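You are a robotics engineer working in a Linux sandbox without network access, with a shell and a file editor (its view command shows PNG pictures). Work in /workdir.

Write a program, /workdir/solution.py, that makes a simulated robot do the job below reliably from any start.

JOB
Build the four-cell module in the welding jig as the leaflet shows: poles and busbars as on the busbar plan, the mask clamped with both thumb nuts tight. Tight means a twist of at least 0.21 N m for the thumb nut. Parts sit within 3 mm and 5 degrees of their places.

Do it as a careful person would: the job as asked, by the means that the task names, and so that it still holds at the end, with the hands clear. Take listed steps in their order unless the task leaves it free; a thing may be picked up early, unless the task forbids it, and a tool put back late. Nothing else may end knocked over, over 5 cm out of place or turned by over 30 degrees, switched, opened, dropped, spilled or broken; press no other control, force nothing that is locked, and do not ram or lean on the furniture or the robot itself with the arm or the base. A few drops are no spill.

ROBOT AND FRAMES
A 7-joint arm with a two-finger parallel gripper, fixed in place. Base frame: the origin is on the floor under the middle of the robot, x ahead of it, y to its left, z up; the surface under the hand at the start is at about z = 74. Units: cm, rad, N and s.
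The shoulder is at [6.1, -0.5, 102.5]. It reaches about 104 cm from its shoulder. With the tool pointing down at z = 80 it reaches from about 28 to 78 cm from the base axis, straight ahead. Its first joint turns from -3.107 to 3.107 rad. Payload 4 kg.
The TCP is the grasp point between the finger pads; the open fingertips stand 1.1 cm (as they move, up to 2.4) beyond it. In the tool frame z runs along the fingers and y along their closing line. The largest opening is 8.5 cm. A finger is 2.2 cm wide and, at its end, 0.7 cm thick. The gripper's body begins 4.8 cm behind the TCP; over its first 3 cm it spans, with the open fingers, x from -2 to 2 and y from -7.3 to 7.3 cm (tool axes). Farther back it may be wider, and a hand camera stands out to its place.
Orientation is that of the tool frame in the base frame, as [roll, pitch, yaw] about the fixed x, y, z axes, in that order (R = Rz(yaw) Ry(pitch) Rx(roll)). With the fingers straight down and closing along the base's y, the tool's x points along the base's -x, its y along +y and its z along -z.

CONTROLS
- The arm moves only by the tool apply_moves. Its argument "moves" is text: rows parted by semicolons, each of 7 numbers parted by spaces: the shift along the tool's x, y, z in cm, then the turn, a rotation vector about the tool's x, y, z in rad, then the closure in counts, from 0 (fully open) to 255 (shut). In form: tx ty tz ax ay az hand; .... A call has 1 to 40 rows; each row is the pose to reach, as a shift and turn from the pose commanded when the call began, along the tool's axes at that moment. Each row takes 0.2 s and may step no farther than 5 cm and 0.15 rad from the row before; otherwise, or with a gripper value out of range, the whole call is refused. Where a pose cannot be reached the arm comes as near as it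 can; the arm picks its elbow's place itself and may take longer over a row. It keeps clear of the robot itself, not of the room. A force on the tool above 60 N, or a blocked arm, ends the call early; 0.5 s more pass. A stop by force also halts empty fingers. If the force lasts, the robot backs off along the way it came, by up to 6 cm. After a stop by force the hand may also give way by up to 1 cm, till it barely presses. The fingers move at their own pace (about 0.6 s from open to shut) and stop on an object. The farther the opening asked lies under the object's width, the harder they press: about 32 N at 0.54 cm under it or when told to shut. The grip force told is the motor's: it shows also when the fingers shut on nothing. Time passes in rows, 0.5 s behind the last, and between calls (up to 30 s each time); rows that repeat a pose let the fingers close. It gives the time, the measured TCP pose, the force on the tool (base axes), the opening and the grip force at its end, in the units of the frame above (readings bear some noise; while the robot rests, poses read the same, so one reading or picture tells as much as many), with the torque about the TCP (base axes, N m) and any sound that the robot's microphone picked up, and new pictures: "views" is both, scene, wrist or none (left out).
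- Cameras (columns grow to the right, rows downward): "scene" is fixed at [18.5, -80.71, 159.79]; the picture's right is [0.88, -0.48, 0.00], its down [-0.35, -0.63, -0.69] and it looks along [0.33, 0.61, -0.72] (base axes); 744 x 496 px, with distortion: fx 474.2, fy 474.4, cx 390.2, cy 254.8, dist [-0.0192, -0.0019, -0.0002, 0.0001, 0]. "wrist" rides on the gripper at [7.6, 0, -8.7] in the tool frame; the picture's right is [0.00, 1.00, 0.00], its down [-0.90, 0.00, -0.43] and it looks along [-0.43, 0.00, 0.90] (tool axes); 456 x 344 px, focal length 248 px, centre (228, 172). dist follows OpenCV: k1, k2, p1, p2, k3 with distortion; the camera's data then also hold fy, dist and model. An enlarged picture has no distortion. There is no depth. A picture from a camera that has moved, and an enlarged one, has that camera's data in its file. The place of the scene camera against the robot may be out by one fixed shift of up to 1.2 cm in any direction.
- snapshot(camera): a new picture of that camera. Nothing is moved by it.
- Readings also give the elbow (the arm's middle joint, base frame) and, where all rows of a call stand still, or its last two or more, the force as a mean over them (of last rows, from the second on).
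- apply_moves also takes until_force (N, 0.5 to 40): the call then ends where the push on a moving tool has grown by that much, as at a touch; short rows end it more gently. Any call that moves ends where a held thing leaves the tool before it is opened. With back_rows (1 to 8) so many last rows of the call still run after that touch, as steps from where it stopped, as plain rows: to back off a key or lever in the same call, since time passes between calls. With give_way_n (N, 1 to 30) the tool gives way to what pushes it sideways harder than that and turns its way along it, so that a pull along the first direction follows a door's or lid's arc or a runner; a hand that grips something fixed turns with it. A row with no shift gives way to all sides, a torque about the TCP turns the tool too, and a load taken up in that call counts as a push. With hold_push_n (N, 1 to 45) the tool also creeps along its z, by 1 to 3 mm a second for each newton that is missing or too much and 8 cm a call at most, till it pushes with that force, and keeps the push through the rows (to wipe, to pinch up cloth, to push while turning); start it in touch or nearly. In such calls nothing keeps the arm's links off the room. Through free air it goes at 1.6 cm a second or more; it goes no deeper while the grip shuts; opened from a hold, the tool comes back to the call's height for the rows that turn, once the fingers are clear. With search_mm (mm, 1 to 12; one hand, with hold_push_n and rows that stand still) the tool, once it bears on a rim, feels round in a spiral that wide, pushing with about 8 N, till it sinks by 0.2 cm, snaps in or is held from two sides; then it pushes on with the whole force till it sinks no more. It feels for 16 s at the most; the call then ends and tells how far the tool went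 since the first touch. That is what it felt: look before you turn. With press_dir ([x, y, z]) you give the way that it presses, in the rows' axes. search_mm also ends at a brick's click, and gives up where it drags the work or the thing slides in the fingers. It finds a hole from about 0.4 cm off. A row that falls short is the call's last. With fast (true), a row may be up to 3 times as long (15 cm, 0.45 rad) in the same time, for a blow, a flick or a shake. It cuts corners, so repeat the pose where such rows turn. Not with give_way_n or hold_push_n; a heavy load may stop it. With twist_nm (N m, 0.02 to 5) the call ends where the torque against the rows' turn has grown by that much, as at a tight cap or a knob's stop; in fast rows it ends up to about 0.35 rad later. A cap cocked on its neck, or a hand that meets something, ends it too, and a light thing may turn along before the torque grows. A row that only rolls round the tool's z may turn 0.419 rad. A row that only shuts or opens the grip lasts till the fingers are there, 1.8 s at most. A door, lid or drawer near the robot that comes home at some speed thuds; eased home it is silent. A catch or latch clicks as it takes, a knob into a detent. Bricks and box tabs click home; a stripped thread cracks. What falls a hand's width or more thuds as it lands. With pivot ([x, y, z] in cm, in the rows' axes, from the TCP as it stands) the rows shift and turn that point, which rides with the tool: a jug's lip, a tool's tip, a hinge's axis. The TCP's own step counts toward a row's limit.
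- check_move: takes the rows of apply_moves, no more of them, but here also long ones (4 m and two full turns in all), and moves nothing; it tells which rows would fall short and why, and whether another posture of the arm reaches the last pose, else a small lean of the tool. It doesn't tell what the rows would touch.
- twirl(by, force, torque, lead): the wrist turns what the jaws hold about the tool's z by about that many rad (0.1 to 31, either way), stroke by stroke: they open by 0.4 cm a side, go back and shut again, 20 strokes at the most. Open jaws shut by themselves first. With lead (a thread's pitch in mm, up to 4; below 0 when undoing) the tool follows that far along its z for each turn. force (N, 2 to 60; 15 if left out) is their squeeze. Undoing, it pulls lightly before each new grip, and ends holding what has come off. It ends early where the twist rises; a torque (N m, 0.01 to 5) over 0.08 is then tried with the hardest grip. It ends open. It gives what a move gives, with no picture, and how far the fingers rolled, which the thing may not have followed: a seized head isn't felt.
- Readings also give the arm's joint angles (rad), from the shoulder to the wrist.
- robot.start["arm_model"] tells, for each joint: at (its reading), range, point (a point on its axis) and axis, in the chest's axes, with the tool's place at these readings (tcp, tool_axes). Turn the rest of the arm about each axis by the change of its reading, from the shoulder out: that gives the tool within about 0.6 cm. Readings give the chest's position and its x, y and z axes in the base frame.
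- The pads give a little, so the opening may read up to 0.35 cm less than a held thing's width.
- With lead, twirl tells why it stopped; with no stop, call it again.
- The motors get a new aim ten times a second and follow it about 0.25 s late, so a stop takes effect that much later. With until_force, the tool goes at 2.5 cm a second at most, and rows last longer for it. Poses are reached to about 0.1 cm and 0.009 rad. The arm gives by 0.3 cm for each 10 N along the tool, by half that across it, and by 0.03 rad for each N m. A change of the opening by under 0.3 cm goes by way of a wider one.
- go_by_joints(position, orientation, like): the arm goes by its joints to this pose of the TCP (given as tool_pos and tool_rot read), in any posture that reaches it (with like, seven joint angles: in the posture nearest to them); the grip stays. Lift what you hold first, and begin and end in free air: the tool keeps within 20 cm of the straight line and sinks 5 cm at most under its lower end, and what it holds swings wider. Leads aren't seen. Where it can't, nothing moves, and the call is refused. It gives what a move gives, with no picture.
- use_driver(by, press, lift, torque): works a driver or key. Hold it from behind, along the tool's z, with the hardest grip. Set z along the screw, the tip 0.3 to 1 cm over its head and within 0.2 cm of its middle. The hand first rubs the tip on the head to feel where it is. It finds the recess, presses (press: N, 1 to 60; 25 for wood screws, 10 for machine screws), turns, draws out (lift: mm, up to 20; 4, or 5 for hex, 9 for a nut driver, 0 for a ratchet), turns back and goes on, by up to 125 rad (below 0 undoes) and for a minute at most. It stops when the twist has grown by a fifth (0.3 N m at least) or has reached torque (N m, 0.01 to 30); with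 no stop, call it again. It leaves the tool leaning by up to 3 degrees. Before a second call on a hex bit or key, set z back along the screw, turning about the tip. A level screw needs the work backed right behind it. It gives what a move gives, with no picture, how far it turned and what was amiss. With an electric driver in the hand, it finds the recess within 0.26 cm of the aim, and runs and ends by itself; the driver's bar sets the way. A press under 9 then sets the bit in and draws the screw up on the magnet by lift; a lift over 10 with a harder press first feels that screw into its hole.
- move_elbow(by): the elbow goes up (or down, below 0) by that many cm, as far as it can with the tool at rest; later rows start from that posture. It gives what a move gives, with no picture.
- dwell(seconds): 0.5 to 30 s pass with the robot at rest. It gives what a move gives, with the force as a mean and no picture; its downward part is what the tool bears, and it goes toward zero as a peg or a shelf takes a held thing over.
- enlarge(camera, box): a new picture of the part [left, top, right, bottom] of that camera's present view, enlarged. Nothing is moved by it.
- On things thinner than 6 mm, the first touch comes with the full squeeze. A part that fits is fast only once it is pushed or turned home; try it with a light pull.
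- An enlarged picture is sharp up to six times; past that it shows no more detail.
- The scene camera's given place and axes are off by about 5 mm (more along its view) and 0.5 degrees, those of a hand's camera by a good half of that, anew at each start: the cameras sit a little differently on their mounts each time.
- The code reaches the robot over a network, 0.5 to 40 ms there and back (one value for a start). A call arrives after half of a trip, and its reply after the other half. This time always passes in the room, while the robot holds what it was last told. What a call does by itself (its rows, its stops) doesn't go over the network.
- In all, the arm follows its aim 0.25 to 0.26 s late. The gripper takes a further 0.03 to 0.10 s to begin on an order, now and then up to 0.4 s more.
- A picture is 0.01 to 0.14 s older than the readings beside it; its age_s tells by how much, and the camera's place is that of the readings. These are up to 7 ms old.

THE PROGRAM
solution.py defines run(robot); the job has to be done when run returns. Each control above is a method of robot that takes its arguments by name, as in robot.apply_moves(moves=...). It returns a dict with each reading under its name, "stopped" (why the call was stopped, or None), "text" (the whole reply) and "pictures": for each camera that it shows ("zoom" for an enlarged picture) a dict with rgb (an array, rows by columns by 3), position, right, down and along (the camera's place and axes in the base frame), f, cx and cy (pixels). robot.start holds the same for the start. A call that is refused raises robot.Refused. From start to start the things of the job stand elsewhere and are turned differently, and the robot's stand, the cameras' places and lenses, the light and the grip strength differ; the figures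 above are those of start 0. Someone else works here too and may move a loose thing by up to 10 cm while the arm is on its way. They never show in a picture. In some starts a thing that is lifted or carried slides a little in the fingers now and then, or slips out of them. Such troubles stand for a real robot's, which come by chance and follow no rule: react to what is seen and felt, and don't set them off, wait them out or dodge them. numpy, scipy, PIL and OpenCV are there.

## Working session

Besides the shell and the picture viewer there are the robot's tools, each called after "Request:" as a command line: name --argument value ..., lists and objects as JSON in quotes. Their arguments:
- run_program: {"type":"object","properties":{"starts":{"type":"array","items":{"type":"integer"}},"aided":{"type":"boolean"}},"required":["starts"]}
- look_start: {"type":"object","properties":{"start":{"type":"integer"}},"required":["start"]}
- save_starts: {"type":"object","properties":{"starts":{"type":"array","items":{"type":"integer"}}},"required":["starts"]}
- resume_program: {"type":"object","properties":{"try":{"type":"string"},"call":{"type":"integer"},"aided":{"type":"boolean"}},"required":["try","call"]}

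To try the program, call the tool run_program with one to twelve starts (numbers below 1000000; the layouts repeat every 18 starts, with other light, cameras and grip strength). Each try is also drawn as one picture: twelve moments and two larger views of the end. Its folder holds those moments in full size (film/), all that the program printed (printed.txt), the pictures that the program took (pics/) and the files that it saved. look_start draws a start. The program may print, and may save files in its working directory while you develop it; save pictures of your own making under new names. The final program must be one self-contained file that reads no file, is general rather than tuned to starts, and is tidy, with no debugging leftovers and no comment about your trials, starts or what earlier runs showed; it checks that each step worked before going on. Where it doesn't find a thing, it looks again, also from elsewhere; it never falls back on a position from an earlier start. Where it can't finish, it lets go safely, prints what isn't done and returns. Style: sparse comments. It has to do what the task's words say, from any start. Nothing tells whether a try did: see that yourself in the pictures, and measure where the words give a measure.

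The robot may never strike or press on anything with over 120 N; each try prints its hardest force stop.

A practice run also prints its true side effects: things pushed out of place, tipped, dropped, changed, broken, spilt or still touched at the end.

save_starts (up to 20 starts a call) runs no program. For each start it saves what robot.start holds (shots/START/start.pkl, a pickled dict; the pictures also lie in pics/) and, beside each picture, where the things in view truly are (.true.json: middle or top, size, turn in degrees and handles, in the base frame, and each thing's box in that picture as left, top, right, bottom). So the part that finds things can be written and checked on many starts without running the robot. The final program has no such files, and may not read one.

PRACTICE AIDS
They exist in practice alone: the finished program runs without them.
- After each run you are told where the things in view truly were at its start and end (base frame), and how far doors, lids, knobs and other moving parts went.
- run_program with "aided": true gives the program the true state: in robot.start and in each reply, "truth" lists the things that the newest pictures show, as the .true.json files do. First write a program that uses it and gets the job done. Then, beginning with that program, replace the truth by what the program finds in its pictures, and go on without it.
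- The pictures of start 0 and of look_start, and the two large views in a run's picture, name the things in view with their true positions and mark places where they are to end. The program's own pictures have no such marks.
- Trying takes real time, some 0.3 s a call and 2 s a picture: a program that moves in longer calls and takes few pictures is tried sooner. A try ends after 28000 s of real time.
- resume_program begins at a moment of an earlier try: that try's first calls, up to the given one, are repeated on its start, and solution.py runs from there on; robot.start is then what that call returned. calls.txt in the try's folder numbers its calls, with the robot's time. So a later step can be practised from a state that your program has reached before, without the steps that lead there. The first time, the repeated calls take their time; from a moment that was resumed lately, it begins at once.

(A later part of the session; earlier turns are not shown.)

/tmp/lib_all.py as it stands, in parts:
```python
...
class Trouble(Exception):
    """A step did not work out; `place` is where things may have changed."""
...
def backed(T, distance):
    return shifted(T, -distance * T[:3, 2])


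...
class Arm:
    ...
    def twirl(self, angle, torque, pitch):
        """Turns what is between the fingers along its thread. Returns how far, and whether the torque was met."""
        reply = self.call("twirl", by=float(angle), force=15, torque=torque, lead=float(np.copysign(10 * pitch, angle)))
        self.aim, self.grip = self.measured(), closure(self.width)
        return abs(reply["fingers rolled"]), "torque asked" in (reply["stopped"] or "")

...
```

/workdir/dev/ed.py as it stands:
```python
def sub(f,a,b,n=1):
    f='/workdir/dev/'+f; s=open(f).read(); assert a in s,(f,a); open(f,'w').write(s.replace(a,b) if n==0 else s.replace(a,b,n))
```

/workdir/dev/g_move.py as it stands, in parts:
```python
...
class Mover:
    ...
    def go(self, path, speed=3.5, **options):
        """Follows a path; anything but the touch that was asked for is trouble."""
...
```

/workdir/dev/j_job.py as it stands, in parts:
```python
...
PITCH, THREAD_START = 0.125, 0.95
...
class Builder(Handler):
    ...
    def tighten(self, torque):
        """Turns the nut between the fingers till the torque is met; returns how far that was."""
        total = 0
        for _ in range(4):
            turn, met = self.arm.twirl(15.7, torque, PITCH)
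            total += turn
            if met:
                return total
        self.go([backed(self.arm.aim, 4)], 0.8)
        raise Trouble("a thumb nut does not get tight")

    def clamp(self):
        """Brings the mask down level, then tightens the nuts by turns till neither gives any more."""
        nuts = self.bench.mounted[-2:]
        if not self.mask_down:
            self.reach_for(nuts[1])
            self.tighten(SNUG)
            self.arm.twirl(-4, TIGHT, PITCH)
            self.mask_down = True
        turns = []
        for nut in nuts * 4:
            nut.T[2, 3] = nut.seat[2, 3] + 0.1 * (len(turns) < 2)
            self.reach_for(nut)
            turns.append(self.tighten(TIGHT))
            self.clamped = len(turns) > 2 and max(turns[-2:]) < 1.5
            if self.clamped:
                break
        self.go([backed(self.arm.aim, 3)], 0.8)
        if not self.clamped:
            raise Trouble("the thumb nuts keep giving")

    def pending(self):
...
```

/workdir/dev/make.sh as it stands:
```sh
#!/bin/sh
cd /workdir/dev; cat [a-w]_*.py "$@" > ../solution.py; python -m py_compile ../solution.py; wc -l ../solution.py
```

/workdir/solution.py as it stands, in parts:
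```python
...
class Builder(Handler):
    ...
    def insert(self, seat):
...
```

```bash
cd /workdir/dev; cat > /tmp/e1.py <<'E'
from ed import sub
sub('j_job.py','''        """Turns the nut between the fingers till the torque is met; returns how far that was."""
        total = 0
        for _ in range(4):
            turn, met = self.arm.twirl(15.7, torque, PITCH)
''','''        """Turns the nut between the fingers till the torque is met, a little less where they slip; returns how far."""
        total = 0
        for share in (1, 0.92, 0.85, 0.8):
            turn, met = self.arm.twirl(15.7, share * torque, PITCH)
''')
sub('j_job.py','''        """Brings the mask down level, then tightens the nuts by turns till neither gives any more."""''','''        """Brings the mask down level, then tightens the nuts by turns, as each one eases the other."""''')
sub('j_job.py','''        for nut in nuts * 4:
''','''        for nut in nuts * 3:
''')
sub('j_job.py','''            self.clamped = len(turns) > 2 and max(turns[-2:]) < 1.5
            if self.clamped:
                break
        self.go([backed(self.arm.aim, 3)], 0.8)
        if not self.clamped:
            raise Trouble("the thumb nuts keep giving")
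''','''            if len(turns) > 2 and max(turns[-2:]) < 1.5:
                break
        self.clamped = True
        self.go([backed(self.arm.aim, 3)], 0.8)
''')
E
PYTHONPATH=. python3 /tmp/e1.py; cat g_move.py i_handle.py
```

```text
# ---------------------------------------------------------------- moving about and looking

CRUISE, BERTH = 19.0, 3.5


class Mover:
    """Takes the hand across the table, clear of what stands there, and keeps the bench up to date."""

    def __init__(self, robot):
        self.robot, self.arm, self.bench = robot, Arm(robot), Bench()
        self.held = self.leads = None
        self.setbacks = 0

    def room(self, poses, opening, held=None, but=None, cap=3.0):
        """The gap that the hand and what it holds leave at each of the poses."""
        scene = self.bench.scene(but)
        gaps = clearance(hand_shape(opening, True), poses, scene, cap)
        return gaps if held is None else np.minimum(gaps, clearance(held.shape, poses @ held.T, scene, cap))

    def way_up(self, T, opening, held=None, but=None):
        """A path from T to the height at which the hand crosses the table, or None."""
        low = lowest(hand_shape(opening, True), T)
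        if held is not None:
            low = min(low, lowest(held.shape, T @ held.T))
        rise = self.bench.ground + CRUISE - low
        if rise <= 0:
            return [T]
        inward = -self.arm.outward(T[:3, 3])
        ways = [[rise * EZ]] + [[min(first, rise) * EZ, rise * EZ + back * inward]
                                for back in (4, 8, 13, 18) for first in (12, 7, 3, 0.5)]
        ways.insert(5, [rise * T[:3, 2] / min(T[2, 2], -0.5)])
        ways += [[rise * EZ + back * inward] for back in (6, 12, -6)]
        best, best_gap = None, -0.15
        for way in ways:
            path = [T] + [shifted(T, shift) for shift in way]
            if all(self.arm.reaches(P) for P in path[1:]):
                poses = dense(path)
                gaps = self.room(poses, opening, held, but)
                wanted = np.minimum(gaps[0] + 0.08 * np.arange(len(poses)), 1.2)
                if np.all(gaps >= wanted - 0.05):
                    return path
                if gaps.min() - min(gaps[0], 0.3) > best_gap:
                    best, best_gap = path, gaps.min() - min(gaps[0], 0.3)
        return best

    def check_hold(self):
        held = self.held
        if held is not None and (self.arm.width < 0.6 * held.reading - 0.05 or "left" in (self.arm.reply["stopped"] or "")):
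            self.held = None
            raise Trouble("the %s slipped out of the fingers" % held.shape.name, apply(self.arm.aim @ held.T, held.shape.middle))

    def go(self, path, speed=3.5, **options):
        """Follows a path; anything but the touch that was asked for is trouble."""
        done = self.arm.follow(path, speed, **options)
        self.check_hold()
        if not done and not options:
            reason = self.arm.reply["stopped"]
            if reason:
                self.arm.follow([T for T in self.arm.trail[::-1] if gap(T, self.arm.aim)[0] < 8], 1.0)
            raise Trouble("the arm was stopped: %s" % (reason or "out of reach"))
        return done

    def untwist(self):
        """Lifts the hand well clear, as far as the joints allow, and restores the arm's usual posture."""
        arm, ground = self.arm, self.bench.ground
        up = self.way_up(arm.aim, arm.width, self.held) or [arm.aim]
        arm.follow(up + [shifted(up[-1], 6 * EZ)] * arm.reaches(shifted(up[-1], 6 * EZ)))
        out = unit(arm.outward(arm.aim[:3, 3]) * [1, 0.5, 0] + 0.5 * EX)
        arm.untwist(arm.shoulder * [1, 1, 0] + 42 * out + (ground + 42) * EZ)
        self.check_hold()

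    def crossing(self, up, down, bows, wanted):
        """The route from one path to the end of another, by the first bow that leaves the wanted gap, and its gap."""
        arm, routes = self.arm, []
        spin = arm.present_spin()
        spin += wrap(arm.spin(up[-1]) - spin)
        for bow in bows:
            path = arm.arc(up[-1], down[-1], spin, arm.spin(down[-1]), bow)
            least = self.room(np.array(path), arm.width, self.held, cap=wanted).min()
            routes.append((up[1:] + path + down[-2::-1], least - 2 * (not all(map(arm.reaches, path[:-1])))))
            if routes[-1][1] >= wanted:
                break
        return max(routes, key=lambda route: round(route[1], 1))

    def until_clear(self, path):
        """The beginning of a path, up to where the hand and what it holds are well clear of everything."""
        poses = dense(path)
        clear = self.room(poses, self.arm.width, self.held, cap=BERTH + 1) > BERTH + 0.3
        return list(poses[:np.argmax(clear) + 1]) if clear.any() else path

    def travel(self, T, low=False):
        """Crosses the table to T; low, by a direct way if there is one, so that what is held has less far to fall."""
        arm = self.arm
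        if arm.twisted():
            self.untwist()
        up, down = (self.way_up(P, arm.width, self.held) for P in (arm.aim, T))
        if down is None:
            raise Trouble("there is no free way to the place")
        up, least = up or [arm.aim, backed(arm.aim, 10)], 0
        if low:
            path, least = self.crossing(self.until_clear(up), self.until_clear(down), ((0, 0), (0, 3), (0, 6), (0, 10)), BERTH)
        if least < BERTH:
            path, least = self.crossing(up, down, ((0, 0), (0, 4), (-6, 2), (-6, 8), (6, 4), (-14, 6), (-14, 14)), 1.8)
        if least < -1.7:
            raise Trouble("there is no free way across the table")
        self.go(path, 3.5 if self.held is None or self.held.firm else 1.5)

    def picture(self, target=None, radius=None):
        """The wrist camera's whole view, or the part of it round a point."""
        if target is None:
            return View(self.robot.snapshot(camera="wrist")["pictures"]["wrist"], self.arm.width)
        whole = self.robot.start["pictures"]["wrist"]
        size = np.array(whole["rgb"].shape[1::-1])
        local = apply(inv(self.arm.measured() @ CAMERA_MOUNT @ View.fix), target)
        half = np.clip(radius / local[2] * whole["f"] / size[1], 1 / 12, 0.5) * size
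        centre = np.clip(local[:2] / local[2] * whole["f"] + size / 2, half, size - half)
        box = np.round(np.r_[centre - half, centre + half]).astype(int).tolist()
        return View(self.robot.enlarge(camera="wrist", box=box)["pictures"]["zoom"], self.arm.width)

    def viewpoint(self, target, distance, spin, slant=(0, 0)):
        """A tool pose from which the camera looks at the target; slant leans the tool outward and to the left."""
        out = self.arm.outward(target)
        for farther, more in itertools.product((0, 5, 10), (0, 0.2, -0.2, 0.4, 0.6)):
            z = unit(-EZ + (slant[0] + more) * out + slant[1] * np.cross(EZ, out))
            T = self.arm.with_spin(target - 18 * z, z, spin)
            T = shifted(T, target - apply(T @ CAMERA_MOUNT, (distance + farther) * unit([0, -0.12, 1])))
            if self.arm.allows(T, 0.5) and self.room(T[None], MAX_OPENING)[0] > 2.5 and self.way_up(T, MAX_OPENING):
                return T
        return None

    def look_round(self, target, distance, stations, shots):
        """Pictures from several sides; a station is (spin, slant) and a shot is (point, radius)."""
        if abs(stations[0][0] - self.arm.present_spin()) > abs(stations[-1][0] - self.arm.present_spin()):
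            stations = stations[::-1]
        views = []
        for spin, slant in stations:
            T = self.viewpoint(target, distance, spin, slant)
            if T is not None:
                self.travel(T)
                self.arm.rest()
                views += [self.picture(*shot) for shot in shots]
        return views

    def survey(self, radius=46, turn=0.0):
        """Pictures of the whole table, in two sweeps that look opposite ways."""
        arm = self.arm
        sweeps = [[(angle, PI / 2 + turn) for angle in (1.0, 0.6, 0.15, -0.3, -0.75)],
                  [(angle, -PI / 2 + turn) for angle in (-1.15, -0.7, -0.25, 0.2, 0.65)]]
        views = []
        for angle, spin in sum(sweeps[::-1] if arm.present_spin() < 0 else sweeps, []):
            centre = np.r_[arm.shoulder[:2], self.bench.ground + 39]
            poses = np.array([arm.with_spin(centre + radius * heading(share * angle), -EZ, spin) for share in (1, 0.85, 0.7)])
            self.travel(poses[np.argmax(np.minimum(self.room(poses, MAX_OPENING), 1))])
            views.append(self.picture())
        return views

    def calibrate(self, overview):
        """Fixes the jig's place and the camera's seat on the hand from close views of the jig."""
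        bench = self.bench
        middle = apply(bench.jig.T, [-0.5, 0, 4])
        stations = [(-2.2, (0.3, 0)), (-1.3, (0, 0.4)), (-0.4, (-0.15, -0.3)), (0.4, (0.45, 0)), (1.3, (0, -0.4)),
                    (2.2, (0, 0.25))]
        views = self.look_round(middle, 29, stations, [(middle, 12)])
        bench.align([bench.jig, bench.tray, bench.rack], views + overview, (1.2, 0.7, 0.4, 0.2, 0.12, 0.1),
                    LEVEL + [0, 0, 0.3, 0, 0, 0], 0.54)
        bench.table.T[2, 3] = bench.jig.T[2, 3] - 1.2
        bench.tray.T[2, 3] = bench.rack.T[2, 3] = bench.ground + 0.8

    def look_again(self, place, distance=30, reach=28):
        """Looks at a part of the table from all round, forgets what has gone and finds what is missing."""
        bench = self.bench
        self.arm.set_opening(MAX_OPENING)
        middle = np.r_[place[:2], bench.ground + 4]
        stations = [(-2.2, (0.3, 0)), (-0.8, (0, 0.25)), (0.8, (0, -0.25)), (2.2, (0.1, 0))]
        views = self.look_round(middle, distance, stations, [(), (middle, 10)])
        if not views:
            return
        whole, close = views[::2], views[1::2]
        bench.review_signs(whole)
        for body in [body for body in bench.loose if np.linalg.norm((body.middle - middle)[:2]) < 16]:
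            bench.review(close if body.shape in SMALL else whole, [body])
        for tumbled in (False, True):
            bench.find_parts([shape for shape in STOCK if shape not in SMALL], whole, middle, 14, tumbled, 4)
            bench.find_parts(SMALL, close, middle, 14, tumbled, 4)
            if reach > 14:
                bench.find_parts(STOCK, whole, middle, reach, tumbled, 4)

    def search_table(self):
        """Looks for missing parts all over the table, from high up."""
        bench = self.bench
        self.arm.set_opening(MAX_OPENING)
        views = self.survey(52, 0.5)
        bench.review_signs(views)
        bench.review(views, [body for body in bench.loose if body.shape not in SMALL])
        for tumbled in (False, True):
            bench.find_parts(STOCK, views, tumbled=tumbled, beyond=4)

    def hunt(self, shape):
        """Looks for a lost part where it was last seen, where it is kept, from high up, and patch by patch."""
        bench = self.bench
        if not self.leads:
            seen = [doubt.middle for doubt in bench.doubts if doubt.shape is shape]
            patches = [patch for step in (20, 17) for patch in bench.places(step, beyond=-4)]
            self.leads = iter(seen[:-3:-1] + [bench.holder(shape).middle, None] + patches)
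        for place in self.leads:
            if place is None:
                self.search_table()
            else:
                self.look_again(place, 26, 14)
            if any(body.shape is shape for body in bench.loose):
                return

    def take_stock(self):
        bench = self.bench
        self.arm.set_opening(MAX_OPENING)
        views = self.survey(turn=0.2 * self.setbacks)
        bench.find_fixtures(views)
        bench.find_parts([CELL, PLATE], views)
        self.calibrate(views)
        bench.find_parts([COVER, MASK, NUT], views)
        for holder, place, shapes in ((bench.rack, [6, -5, 5], [SEPARATOR]), (bench.tray, [-6.5, 0, 0.7], BUSBARS)):
            middle = apply(holder.T, place)
            close = self.look_round(middle, 27, [(-1.4, (0, 0)), (0.1, (0.25, 0)), (1.5, (0, 0))], [(middle, 13)])
            bench.find_parts(shapes, close, middle, 13)
        bench.find_parts([CELL, PLATE, COVER, MASK], views, tumbled=True)
        for holder in (bench.rack, bench.tray):
            if holder in map(bench.holder, bench.lacking(STOCK)):
                self.look_again(holder.middle)
        if bench.lacking(STOCK):
            self.search_table()


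# ---------------------------------------------------------------- picking up and setting down

SQUARE_HOLD = np.array([0.3, 0.03, 0.1, 0.004, 0.1, 0.004])
SKEW_HOLD = np.array([0.4, 0.2, 0.4, 0.15, 0.15, 0.02])
LIFT = 2.6


class Held(Body):
    """A part in the fingers, with the pose in which it was gripped and the opening that was read then."""

    def __init__(self, shape, grip, reading):
        super().__init__(shape, inv(grip.T), True)
        self.gripped = self.anchor = self.T
        self.width, self.reading = grip.width, reading
        self.square = np.abs(self.T[1, :3]).max() > 0.998 or shape is NUT
        self.firm = self.square and np.linalg.norm(self.middle) < 6

    def likelihood(self, body, view):
        """A fit's score, less what speaks against it: parts slide downward, and seldom swing."""
        pads = (tip_reach(self.width) - 0.5) * EZ
        slide = apply(body.T @ inv(self.gripped), pads) - pads
        astray = np.linalg.norm(np.cross(slide, view.tool[2, :3])) + max(slide @ view.tool[2, :3], 0)
        return (body.score - max(0.13, 0.8 / self.shape.radius) * astray - 0.3 * gap(body.T, self.gripped)[1]
                - 0.2 * (not between_pads(self.shape, body.T, self.width)[0]))


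class Handler(Planner):
    """Picks parts up and sets them down."""

    def approach(self, T):
        """Goes straight to a pose nearby if that way is free."""
        poses = dense([self.arm.aim, T])
        gaps = self.room(poses, self.arm.width, self.held)
        turn = abs(self.arm.spin(T) - self.arm.present_spin())
        if gap(poses[0], T)[0] < 20 and turn < 0.8 and gaps.min() > min(gaps[0], gaps[-1], 1) - 0.1:
            self.go([T], 2.5)
        else:
            self.travel(T)

    def expect(self, body, views):
        if not self.bench.confirm(body, views):
            raise Trouble("the %s is no longer where it was" % body.shape.name, body.middle)

    def look_from_afar(self, body, pick):
        """Makes sure from a safe height that the body and the tall things round it are still in their places."""
        arm = self.arm
        T = backed(body.T @ pick.grip.T, pick.run)
        far = [P for P in (backed(T, d) for d in (11, 8, 5, 2)) if arm.reaches(P) and self.way_up(P, MAX_OPENING)
               and self.room(P[None], MAX_OPENING)[0] > 1]
        if not far:
            far = [self.viewpoint(body.middle, 26, np.clip(arm.spin(T), -2.3, 2.3)), self.way_up(T, pick.opening)[-1]]
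        self.travel(next(P for P in far if P is not None))
        arm.rest()
        tall = [other for other in self.bench.loose if other is not body and other.shape in (CELL, PLATE)
                and np.linalg.norm(other.middle - body.middle) < 22 and not self.setbacks]
        views = [self.picture(body.middle, body.shape.radius + 1.5)]
        self.expect(body, views)
        whole = [self.picture()] if tall else []
        for other in tall:
            if self.bench.exposure(other, whole) > 0.7:
                self.expect(other, whole)
        return views

    def close_on(self, body, pick, views):
        """Looks once more from close by, puts the fingers round the body and shuts them."""
        arm = self.arm
        arm.set_opening(pick.opening)
        self.approach(backed(body.T @ pick.grip.T, pick.run))
        arm.rest()
        close = [self.picture(body.middle, body.shape.radius + 0.5)]
        self.expect(body, close)
        self.bench.confirm(body, close + views)
        T = body.T @ pick.grip.T
        if gap(arm.aim, T)[1] > 0.2:
            raise Trouble("the %s lies otherwise than it seemed" % body.shape.name)
        self.go([backed(T, pick.run - 0.3), T], 0.5, until_force=8)
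        if gap(arm.aim, T)[0] > 0.45:
            self.go([backed(arm.aim, pick.run)], 1.0)
            raise Trouble("the fingers met something beside the %s" % body.shape.name, body.middle)
        arm.set_opening(pick.grip.width - pick.squeeze)
        if arm.width > pick.grip.width + 0.3:
            arm.rest(1.0)
        width = arm.width
        if not (0.1 if pick.grip.rough else pick.grip.width - 0.45) <= width <= pick.grip.width + 0.45:
            arm.set_opening(pick.opening)
            self.go([backed(arm.aim, pick.run)], 1.0)
            raise Trouble("the grip on the %s is %.1f cm wide" % (body.shape.name, width), body.middle)

    def take(self, body, seats):
        """Grips the body and lifts it. Returns where it is to go and whether that is its seat."""
        arm = self.arm
        pick = self.plan(body, seats)[0]
        try:
            views = self.look_from_afar(body, pick)
            pick, goal, final = self.plan(body, seats)
            self.close_on(body, pick, views)
        except Trouble:
            self.failed.append(body.T @ pick.grip.T)
            raise
        self.bench.loose.remove(body)
        self.held = Held(body.shape, pick.grip, arm.width)
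        if not self.go([shifted(arm.aim, LIFT * EZ)], 0.5, until_force=20):
            self.bench.loose.append(self.let_go())
            raise Trouble("the %s does not come free" % body.shape.name, body.middle)
        return goal, final

    def measure_hold(self, anew=False):
        """Finds the part's pose between the fingers; anew, it also allows for its having slid."""
        held, arm = self.held, self.arm
        arm.rest()
        self.check_hold()
        radius = min(held.shape.radius, 9) + (1.5 if anew else 0.6)
        view = self.picture(apply(arm.aim @ held.T, held.shape.middle), radius)
        slack, scene = SQUARE_HOLD if held.square else SKEW_HOLD, self.bench.scene()
        before, worth = held.T, functools.partial(held.likelihood, view=view)
        fit([held], [view], scene, (0.5, 0.25, 0.1), slack, [held.anchor])
        if anew or worth(held) < 0.62:
            others = [Body(held.shape, T, True) for T in slid_poses(held.shape, held.gripped, view, held.square)]
            for other in others:
                fit([other], [view], scene, (0.4, 0.2, 0.1), slack * [1, 1, 3, 1, 1, 1])
            best = max(others, key=worth, default=held)
            if worth(best) > worth(held) + 0.05:
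                held.T, held.anchor, held.score = best.T, best.T, best.score
        if held.score < 0.4:
            held.T = before
            arm.rest()
            self.check_hold()
            raise Trouble("the %s is not seen in the fingers" % held.shape.name, arm.aim[:3, 3])
        return view

    def let_go(self, run=4.0):
        """Opens the fingers and backs away from the part, which is returned as it then stands."""
        arm, held = self.arm, self.held
        body = Body(held.shape, arm.measured() @ held.T)
        poses = np.array([backed(arm.aim, d) for d in (0.3, 1, 2, 3)])
        openings = [min(held.width + spare, MAX_OPENING) for spare in (1.6, 1.1, 0.7)]
        self.held = None
        arm.set_opening(max(openings, key=lambda opening: round(min(self.room(poses, opening).min(), 0.2), 2)))
        if run:
            self.go([backed(arm.aim, run)], 0.8)
        return body

    def set_down(self, place, low=True):
        """Lowers the held part till it, or else a fingertip, touches the table."""
        held, ground = self.held, self.bench.ground
        if lean(place @ inv(held.T)) > 2:
            return self.lay_over(place)
        self.travel(shifted(place, 4 * EZ) @ inv(held.T), low)
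        try:
            self.measure_hold(True)
        except Trouble:
            if self.held is None:
                raise
        T = place @ inv(held.T)
        if not self.arm.reaches(T) or lean(T) > MAX_LEAN + 0.2:
            T = self.arm.aim
        T = shifted(T, (ground - min(lowest(held.shape, T @ held.T), lowest(hand_shape(held.width, True), T))) * EZ)
        if self.go([shifted(T, 2 * EZ), shifted(T, 0.6 * EZ)], 0.5, until_force=8):
            self.go([shifted(T, -0.6 * EZ)], 0.12, until_force=3)
        body = self.let_go(5)
        body.T = self.settled(body.shape, body.T)
        self.bench.loose.append(body)

    def lay_over(self, place):
        """Lets the loosely held mask hang, stands it on its far end and lays it over to the other side."""
        held, arm, ground = self.held, self.arm, self.bench.ground
        grip = Grip(inv(held.T), held.width)
        end = np.array([np.copysign(MASK.high[0], -grip.T[0, 3]), 0, 1.6])
        self.go([shifted(arm.aim, (HANG - LIFT) * EZ)], 0.8)
        held.T = inv(swung(grip, 1.0).T)
        T = place @ swung(grip, SWING).T
        T = shifted(T, np.r_[apply(place, end)[:2], ground] - apply(T @ held.T, end))
        self.travel(shifted(T, 4 * EZ))
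        self.go([shifted(T, -3 * EZ)], 0.25, until_force=4)
        spoke = apply(arm.aim, (tip_reach(held.width) - 0.8) * EZ) - [*apply(place, end)[:2], ground]
        length, away = np.linalg.norm(spoke), -np.sign(end[0]) * place[:3, 0]
        slopes = np.linspace(np.arcsin(spoke[2] / length), 0.18, 12)[1:]
        self.go([shifted(arm.aim, length * (np.cos(slope) * away + np.sin(slope) * EZ) - spoke) for slope in slopes], 0.5)
        self.go([shifted(arm.aim, -3 * EZ)], 0.15, until_force=5)
        self.let_go(5)
        self.bench.loose.append(Body(MASK, place))

    def put_aside(self):
        """Leaves the held part on a bare place of the table."""
        held = self.held
        body, grip = Body(held.shape, self.arm.aim @ held.T), Grip(inv(held.T), held.width)
        for rest, margin in itertools.product(rests(held.shape), MARGINS):
            if can_leave(held.shape, grip, rest):
                place = self.resting_place(body, grip, self.resting_poses(body, rest, margin), margin, set())
                if place is not None:
                    return self.set_down(place, low=False)
        spots = self.free_spots(body, MARGINS[1])
        if not len(spots):
            raise Trouble("there is no place to put the %s down" % held.shape.name)
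        T = self.arm.with_spin(spots[0], -EZ, 0)
        self.set_down(shifted(T @ held.T, (T[2, 3] - min(lowest(held.shape, T @ held.T), T[2, 3] - 2.5)) * EZ), low=False)
```

```bash
cd /workdir/dev; cat h_plan.py; cat ../runs/027_start{111,114,116}/printed.txt
```

```text
# ---------------------------------------------------------------- choosing a grip

Grip = collections.namedtuple("Grip", "T width rough", defaults=[False])
Pick = collections.namedtuple("Pick", "grip opening run merit squeeze", defaults=[MAX_OPENING])

# The grip in which a part is fitted: the fingertips' height on it, the closing direction and the width.
FITTING = {CELL: (7.6, EY, 5.4), PLATE: (7.6, EY, 6.2), SEPARATOR: (7.6, EX, 0.3), COVER: (-0.15, EY, 5.4),
           MASK: (0.8, EY, 5.4), NUT: (0.3, EY, 2.72), LINK: (0.12, EY, 1.8), RED_BAR: (0.12, EY, 1.8),
           BLACK_BAR: (0.12, EY, 1.8)}
NUT_HEAD = 1.14 * EZ
MAX_LEAN, EASY_LEAN = 1.1, 1.0
# How far a part that is set down keeps from other things: by choice, and at a pinch.
MARGINS = (2.0, 0.9)


def make_grip(tip, approach, closing, width):
    return Grip(pose(tip - tip_reach(width) * approach, axes(approach, closing)), width)


@functools.cache
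def fitting_grips(shape):
    height, closing, width = FITTING[shape]
    turns = np.arange(0, 2 * PI - 0.01, PI / 12 if shape is NUT else PI)
    shifts = (0, 1.5, -1.5, 3, -3) if shape in (COVER, MASK) else (0,)
    slants = (0, 0.2, -0.2, 0.4, -0.4) if shape in (PLATE, COVER, MASK) else (0,)
    heights = (height, 0) if shape is COVER else (height,)
    grips = [make_grip(np.array([x, 0, z + 1.1 * abs(slant)]) + 1.5 * slant * EX * (shape is PLATE),
                       np.sin(slant) * EX - np.cos(slant) * EZ, rot(turn * EZ) @ closing, width)
             for turn, x, z, slant in itertools.product(turns, shifts, heights, slants)]
    if shape is SEPARATOR:
        # One that has fallen over is taken by its long edges, with the hand aslant.
        for face, side, slant, beyond in itertools.product((EX, -EX), (EY, -EY), (0.75, 0.95), (0.2, 0.8)):
            tip = 8.8 * EZ + (beyond - 1.1 * np.sin(slant)) * face
            grips.append(make_grip(tip, np.cos(slant) * face - np.sin(slant) * EZ, side, 6.2))
    return grips


@functools.cache
def turning_grips(shape):
    """Grips from all sides, for a part that has to be set down anew before it can be fitted."""
    size = shape.high - shape.low
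    if shape is NUT:
        holds = [(heading(angle), size[0], NUT_HEAD) for angle in np.arange(0, PI, PI / 12)]
        holds.append((EZ, size[2], 0.84 * EZ))
    elif shape in BUSBARS:
        holds = [(EX, size[0], 0.1 * EZ), (EY, size[1], 0.45 * EZ), (EZ, size[2], 0.55 * EZ)]
        holds += [(EY, size[1], np.array([x, 0, 0.1])) for x in (0.6, -0.6)]
    elif shape in (COVER, MASK):
        holds = [(EY, size[1], np.array([x, 0, shape.blocks[0, 2]])) for x in (0, 3, -3, 6, -6)]
    else:
        holds = [(axis, axis @ size, height * EZ) for axis in (EX, EY) for height in (8.6, 7.0, 5.5, 3.5)]
    grips = []
    for (closing, width, centre), side, beyond in itertools.product(holds, (1, -1), (1.2, 0.7, 0.2, -0.1, -0.5)):
        for angle in np.arange(0, 2 * PI - 0.01, PI / 16):
            approach = rot(angle * closing) @ (EX if closing[2] else -EZ)
            if beyond > -0.2 or np.abs(approach).max() < 0.9 and shape.radius > 5:
                grips.append(make_grip(centre + beyond * approach, approach, side * closing, width))
    if shape in BUSBARS:
        for y, slant, side in itertools.product((0, 0.5, -0.5, 0.9, -0.9), np.arange(-5, 6) * PI / 16, (1, -1)):
            tip = np.array([0, y, 0.27 + 1.1 * abs(np.sin(slant))])
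            if y * np.sign(slant) > 1.1 * abs(np.sin(slant)) - 0.75:
                grips.append(make_grip(tip, np.sin(slant) * EY - np.cos(slant) * EZ, side * EX, 0.89))
    return grips


@functools.cache
def skew_grips(shape):
    """Grips on two opposite edges of a part that lies flat and is too far off for the hand to stand square."""
    if shape is SEPARATOR:
        return []
    centre, half = shape.blocks[0, :3], shape.blocks[0, 3:6]
    along, through = (EX, EZ) if shape in (COVER, MASK) else (EZ, EX)
    grips = []
    for skew, slant, shift, face in itertools.product((0.12, -0.12, 0.2, -0.2, 0.27, -0.27, 0.34, -0.34),
                                                      np.arange(-3, 4) * 0.2, np.arange(-2, 3) * 0.25, (1, -1)):
        closing, inward = (rot(skew * along) @ axis for axis in (EY, face * through))
        edge = np.sign(closing) * half * (1 - along)
        upper = -edge * np.sign(face * through @ edge) @ inward
        for bite, side in itertools.product((0.9, 0.5), (1, -1)):
            width = 2 * edge @ closing - max(-2 * upper - bite, 0) * np.tan(abs(skew))
            tip = centre + shift * half * along + (upper + bite - 1.1 * abs(np.sin(slant))) * inward
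            grips.append(make_grip(tip, np.cos(slant) * inward + np.sin(slant) * along, side * closing, width))
    return grips


@functools.cache
def rough_grips(shape):
    """Grips at any angle round a small part, which turns as the fingers shut on it."""
    grips = []
    for (_, closing, approach), beyond in itertools.product(Rotation.random(2500, 0).as_matrix(), (0.9, 0.5, 0.2)):
        width = 2.9 if shape is NUT else np.ptp(shape.corners @ closing)
        grips.append(make_grip(shape.middle + beyond * approach, approach, closing, width)._replace(rough=True))
    return grips


def rests(shape):
    """The ways in which a part may be left on the table, the most useful first."""
    if shape is SEPARATOR:
        return [ON_FACE, ON_FACE.T]
    if shape in (CELL, PLATE):
        return [UPRIGHT, ON_FACE, ON_FACE.T, ON_EDGE, ON_EDGE.T]
    if shape in BUSBARS:
        # Left aslant on one end, a busbar settles flat.
        return [rot(slant * EY) for slant in (0, 0.6, -0.6, 1.0, -1.0)] + [ON_EDGE, ON_EDGE.T]
    return [UPRIGHT, INVERTED] if shape is MASK else [UPRIGHT, ON_EDGE, ON_EDGE.T]


def can_leave(shape, grip, rest, most=MAX_LEAN):
    """Whether a part in this grip can be left on the table that way up, with the hand leaning by no more than most."""
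    P, fall = pose(rotation=rest), 0.9 if shape in BUSBARS else 0.3
    return lean(P @ grip.T) < most and lowest(hand_shape(grip.width, True), P @ grip.T) > lowest(shape, P) - fall


@functools.cache
def righting_grips(shape, upness):
    """The grips in which a part can be left more nearly upright than it is."""
    better = [rest for rest in rests(shape) if rest[2, 2] > upness + 0.05]
    return [grip for grip in turning_grips(shape) if any(can_leave(shape, grip, rest, EASY_LEAN) for rest in better)]


# A mask that lies upside down is lifted by one end till it hangs, and then swings between the pads by so much.
END_GRIPS = [make_grip(np.array([x, 0, 1.82]), EZ, side, 5.4) for x in (9, -9) for side in (EY, -EY)]
HANG, SWING = 24.0, 2.3


def swung(grip, angle):
    """What an end grip becomes when the mask's far end swings away from the hand."""
    pivot = apply(grip.T, (tip_reach(grip.width) - 0.4) * EZ)
    return Grip(turned(grip.T, angle * unit(np.cross(pivot[0] * EX, grip.T[:3, 2])), pivot), grip.width)


class Planner(Mover):
    """Decides how a part is gripped and where it is carried to."""

    def __init__(self, robot):
        super().__init__(robot)
        self.failed = []

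    def rated(self, body, grip):
        """The pick with this grip on the body where it is, or None."""
        T = body.T @ grip.T
        if lean(T) > MAX_LEAN or not self.arm.allows(T, 0.3) or self.room(T[None], grip.width, but=body)[0] < -0.08:
            return None
        if body.shape is not NUT and clearance(hand_shape(grip.width + 0.15, True), T, [body])[0] < 0:
            return None
        depth = tip_reach(grip.width) - lowest(body.shape, inv(grip.T))
        run = min(depth, 4.5) + 1.2
        poses = np.array([backed(T, d) for d in np.arange(0.25, run + 0.5, 0.75)])
        options = []
        for spare in (2.2, 1.5, 1.0, 0.6):
            opening = min(grip.width + spare, MAX_OPENING)
            options.append((min(self.room(poses, opening, but=body).min(), (opening - grip.width) / 2), opening))
        play, opening = max(options, key=lambda option: round(option[0], 1))
        if play < 0.05 or not self.arm.reaches(poses[-1]):
            return None
        off_centre = np.linalg.norm(apply(inv(grip.T), body.shape.middle)[:2])
        bite, skew = min(depth, 2.5), np.arccos(min(np.abs(grip.T[:3, 1]).max(), 1))
        if body.shape is NUT:
            # The round head is lost as soon as its widest line slides off the pads.
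            reserve = tip_reach(grip.width) - apply(inv(grip.T), NUT_HEAD)[2] + 0.54 * np.abs(grip.T[2, 1:3]).sum()
            bite, skew = 3 * min(reserve, 1.3) - 1.5, 0
        failures = sum(np.dot(gap(T, other), (1, 5)) < 3 for other in self.failed)
        return Pick(grip, opening, run, 2 * min(play, 0.7) + 0.5 * bite - 0.12 * off_centre - 3 * skew
                    - 0.1 * abs(self.arm.spin(T)) - lean(T) ** 2 - 0.6 * failures)

    def picks(self, body, grips):
        """The picks that these grips allow; setbacks shuffle their merits, so that another one gets tried."""
        luck = np.random.default_rng(self.setbacks).normal(size=len(grips)) * 0.12 * min(self.setbacks, 2.5)
        picks = [(self.rated(body, grip), bonus) for grip, bonus in zip(grips, luck)]
        return [pick._replace(merit=pick.merit + bonus) for pick, bonus in picks if pick is not None]

    def feasible(self, body, pick):
        T = body.T @ pick.grip.T
        return (self.way_up(backed(T, pick.run), pick.opening) is not None
                and self.way_up(T, pick.grip.width, Body(body.shape, inv(pick.grip.T)), body) is not None)

    def leads_on(self, body, P):
        """Whether the body, if it were left at P, could be gripped to be fitted or to be turned a better way up."""
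        P = self.settled(body.shape, P)
        if P[2, 2] > 0.9 or body.shape is SEPARATOR:
            grips = fitting_grips(body.shape)
        elif body.shape is MASK:
            grips = END_GRIPS
        else:
            grips = [grip for grip in righting_grips(body.shape, round(P[2, 2], 1)) if lean(P @ grip.T) < EASY_LEAN]
        T, body.T = body.T, P
        picks = (self.rated(body, grip) for grip in grips)
        result = any(pick is not None and self.feasible(body, pick)
                     and (grips is not END_GRIPS or self.place_to_lay(body, pick, MARGINS[1]) is not None) for pick in picks)
        body.T = T
        return result

    def free_spots(self, body, margin):
        """Bare places on the table within easy reach, the roomiest first; the smaller the margin, the more."""
        bench = self.bench
        places = bench.places(1 + margin)
        places = places[bench.inset(places) > 2 + 3 * margin]
        reach = np.linalg.norm(places - self.arm.shoulder[:2], axis=1)
        points = np.column_stack([places, np.full(len(places), bench.ground + 0.4)])
        others = [other for other in bench.scene(body) if other is not bench.table]
        free = clearance(DOT, placed(DOT, points, UPRIGHT), others, 10)
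        score = free - 0.25 * np.maximum(np.abs(reach - 51) - 7, 0) - 0.08 * np.linalg.norm(points - body.middle, axis=1)
        score -= 0.4 * np.maximum(places[:, 1] - bench.border[:, 1].max() + 22, 0)
        score[(free < 2 + margin) | (reach > 68) | (reach < 28)] = -np.inf
        spots = []
        while len(spots) < 32 / margin ** 2 and np.isfinite(score.max()):
            spots.append(points[np.argmax(score)] - 0.4 * EZ)
            score[np.linalg.norm(points - spots[-1], axis=1) < 4 * margin] = -np.inf
        return np.reshape(spots, (-1, 3))

    def resting_poses(self, body, rest, margin):
        """The poses in which the body could lie on the table that way up, the best placed first."""
        shape, bench, spots = body.shape, self.bench, self.free_spots(body, margin)
        yaws = Rotation.from_rotvec(np.arange(0, 2 * PI, PI / 8)[:, None] * EZ).as_matrix()
        poses = placed(shape, np.repeat(spots, len(yaws), 0), np.tile(yaws @ rest, (len(spots), 1, 1)))
        poses[:, 2, 3] = bench.ground - lowest(shape, pose(rotation=rest))
        corners = shape.corners @ poses[:, :2, :3].transpose(0, 2, 1) + poses[:, None, :2, 3]
        inset = bench.inset(corners.reshape(-1, 2)).reshape(-1, 8).min(1)
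        others = [other for other in bench.scene(body) if other is not bench.table]
        return poses[(inset > 1.5 * margin) & (clearance(shape, poses, others) > margin)]

    def resting_place(self, body, grip, poses, margin, dead_ends):
        """The best of these poses in which the part can be left from this grip, or None.

        Poses that lead nowhere are noted in the set dead_ends; with None for it, any pose will do.
        """
        bench, arm, held = self.bench, self.arm, Body(body.shape, inv(grip.T))
        if not len(poses):
            return None
        others = [other for other in bench.scene(body) if other is not bench.table]
        hand = hand_shape(min(grip.width + 1.5, MAX_OPENING), True)
        for distance in (0, 1.5, 3, 5):
            poses = poses[clearance(hand, poses @ backed(grip.T, distance), others, 2) > 0.75 * margin]
        options = [(2 * rank / len(poses) + 0.2 * abs(arm.spin(T)) + arm.outward(P[:3, 3]) @ (P[:3, 2] - T[:3, 2]), rank)
                   for rank, (P, T) in enumerate(zip(poses, poses @ grip.T)) if arm.allows(T, margin)]
        for P in (poses[rank] for _, rank in sorted(options)[:60]):
            if P.tobytes() not in (dead_ends or ()) and self.way_up(shifted(P @ grip.T, 0.4 * EZ), grip.width, held, body):
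                if dead_ends is None or self.leads_on(body, P):
                    return P
                dead_ends.add(P.tobytes())
        return None

    def place_to_lay(self, body, pick, margin):
        """Where the mask, hanging by one end from this grip, can be laid over to lie the right way up; or None."""
        if not self.feasible(body, pick) or not self.arm.reaches(shifted(body.T @ pick.grip.T, HANG * EZ)):
            return None
        grip = swung(pick.grip, SWING)
        poses = self.resting_poses(body, UPRIGHT, margin)
        tools = [pose(apply(P, -0.5 * grip.T[0, 3] * EX), (P @ grip.T)[:3, :3]) for P in poses]
        fine = [all(self.arm.allows(shifted(T, height * EZ), 1) for height in (HANG - 5, HANG + CRUISE)) for T in tools]
        return self.resting_place(body, grip, poses[np.array(fine, bool)], margin, set())

    def settled(self, shape, P):
        """The pose that a part takes when it is let go at P, just above the table."""
        P = levelled(P) if shape in BUSBARS and P[2, 2] > 0.4 else P
        return shifted(P, (self.bench.ground - lowest(shape, P)) * EZ)

    def shift(self, body, picks, rest, dead_ends):
        """The best of the picks in which the body can be left that way up, and the place for it; or None."""
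        ranked = sorted((lean(pose(rotation=rest) @ pick.grip.T) ** 2 - pick.merit, i) for i, pick in enumerate(picks)
                        if can_leave(body.shape, pick.grip, rest))
        options = [(cost - 0.25 * margin, i, margin) for margin in MARGINS for cost, i in ranked[:int(30 * margin)]]
        poses = functools.cache(functools.partial(self.resting_poses, body, rest))
        for _, i, margin in sorted(options):
            if self.feasible(body, picks[i]):
                place = self.resting_place(body, picks[i].grip, poses(margin), margin, dead_ends)
                if place is not None:
                    return picks[i], place
        return None

    def seat_merit(self, seat, grip, body):
        """How well a seat suits a grip: the camera sees most from the side of the jig's middle. None if not at all."""
        T = seat @ grip.T
        if not self.arm.allows(T) or lean(T) > MAX_LEAN or self.room(T[None], grip.width, but=body)[0] < -0.2:
            return None
        toward = (self.bench.jig.T[:3, 3] - T[:3, 3]) @ T[:3, 0]
        return np.clip(0.1 * toward, -0.6, 0.6) - 2 * max(abs(self.arm.spin(T)) - 2.0, 0) - 5 * lean(T)

    def plan(self, body, seats):
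        """How to take the body: the pick, and the seat or else the resting place that it is carried to."""
        options = [(pick, seat, self.seat_merit(seat, pick.grip, body))
                   for pick in self.picks(body, fitting_grips(body.shape)) for seat in seats]
        options = [(pick.merit + merit_, pick, seat) for pick, seat, merit_ in options if merit_ is not None]
        for _, pick, seat in sorted(options, key=lambda option: -option[0])[:40]:
            if self.feasible(body, pick):
                return pick, seat, True
        if body.shape is MASK and body.T[2, 2] < -0.99 and lowest(MASK, body.T) < self.bench.ground + 0.4:
            for margin, pick in itertools.product(MARGINS, self.picks(body, END_GRIPS)):
                place = self.place_to_lay(body, pick, margin)
                if place is not None:
                    return pick._replace(squeeze=0.25), place, False
        # Failing a direct way, it is left any better way up, or moved to a bare place just as it lies.
        better = [rest for rest in rests(body.shape) if rest[2, 2] > body.T[2, 2] + 0.3]
        for grips in (turning_grips, rough_grips if body.shape in SMALL else skew_grips):
            picks = self.picks(body, grips(body.shape))
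            for ways, choosy in ((rests(body.shape), True), (better, False), ([body.T[:3, :3]], True)):
                for rest in ways:
                    found = self.shift(body, picks, rest, set() if choosy else None)
                    if found:
                        return *found, False
        raise Trouble("the %s cannot be gripped where it is" % body.shape.name, body.middle)

    def grippable(self, body, seats):
        try:
            return bool(self.plan(body, seats))
        except Trouble:
            return False
Setback: the cover slipped out of the fingers.
Setback: the link busbar is no longer where it was.
Setback: the black end busbar slipped out of the fingers.
The module is built and both thumb nuts are tight.
Setback: the end plate does not go in.
Setback: the end plate slipped out of the fingers.
Setback: the cell is not seen in the fingers.
Setback: the cover slipped out of the fingers.
Setback: the cover slipped out of the fingers.
The module is built and both thumb nuts are tight.
Setback: the cover slipped out of the fingers.
The module is built and both thumb nuts are tight.
```

```bash
cd /workdir/dev; ./make.sh x_dev.py; mkdir -p old/v10; cp [a-x]_*.py old/v10/; python3 -c "
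import sys; sys.path.insert(0,'/workdir'); import solution"; wc -l ../solution.py
```

```text
2599 ../solution.py
2599 ../solution.py
```

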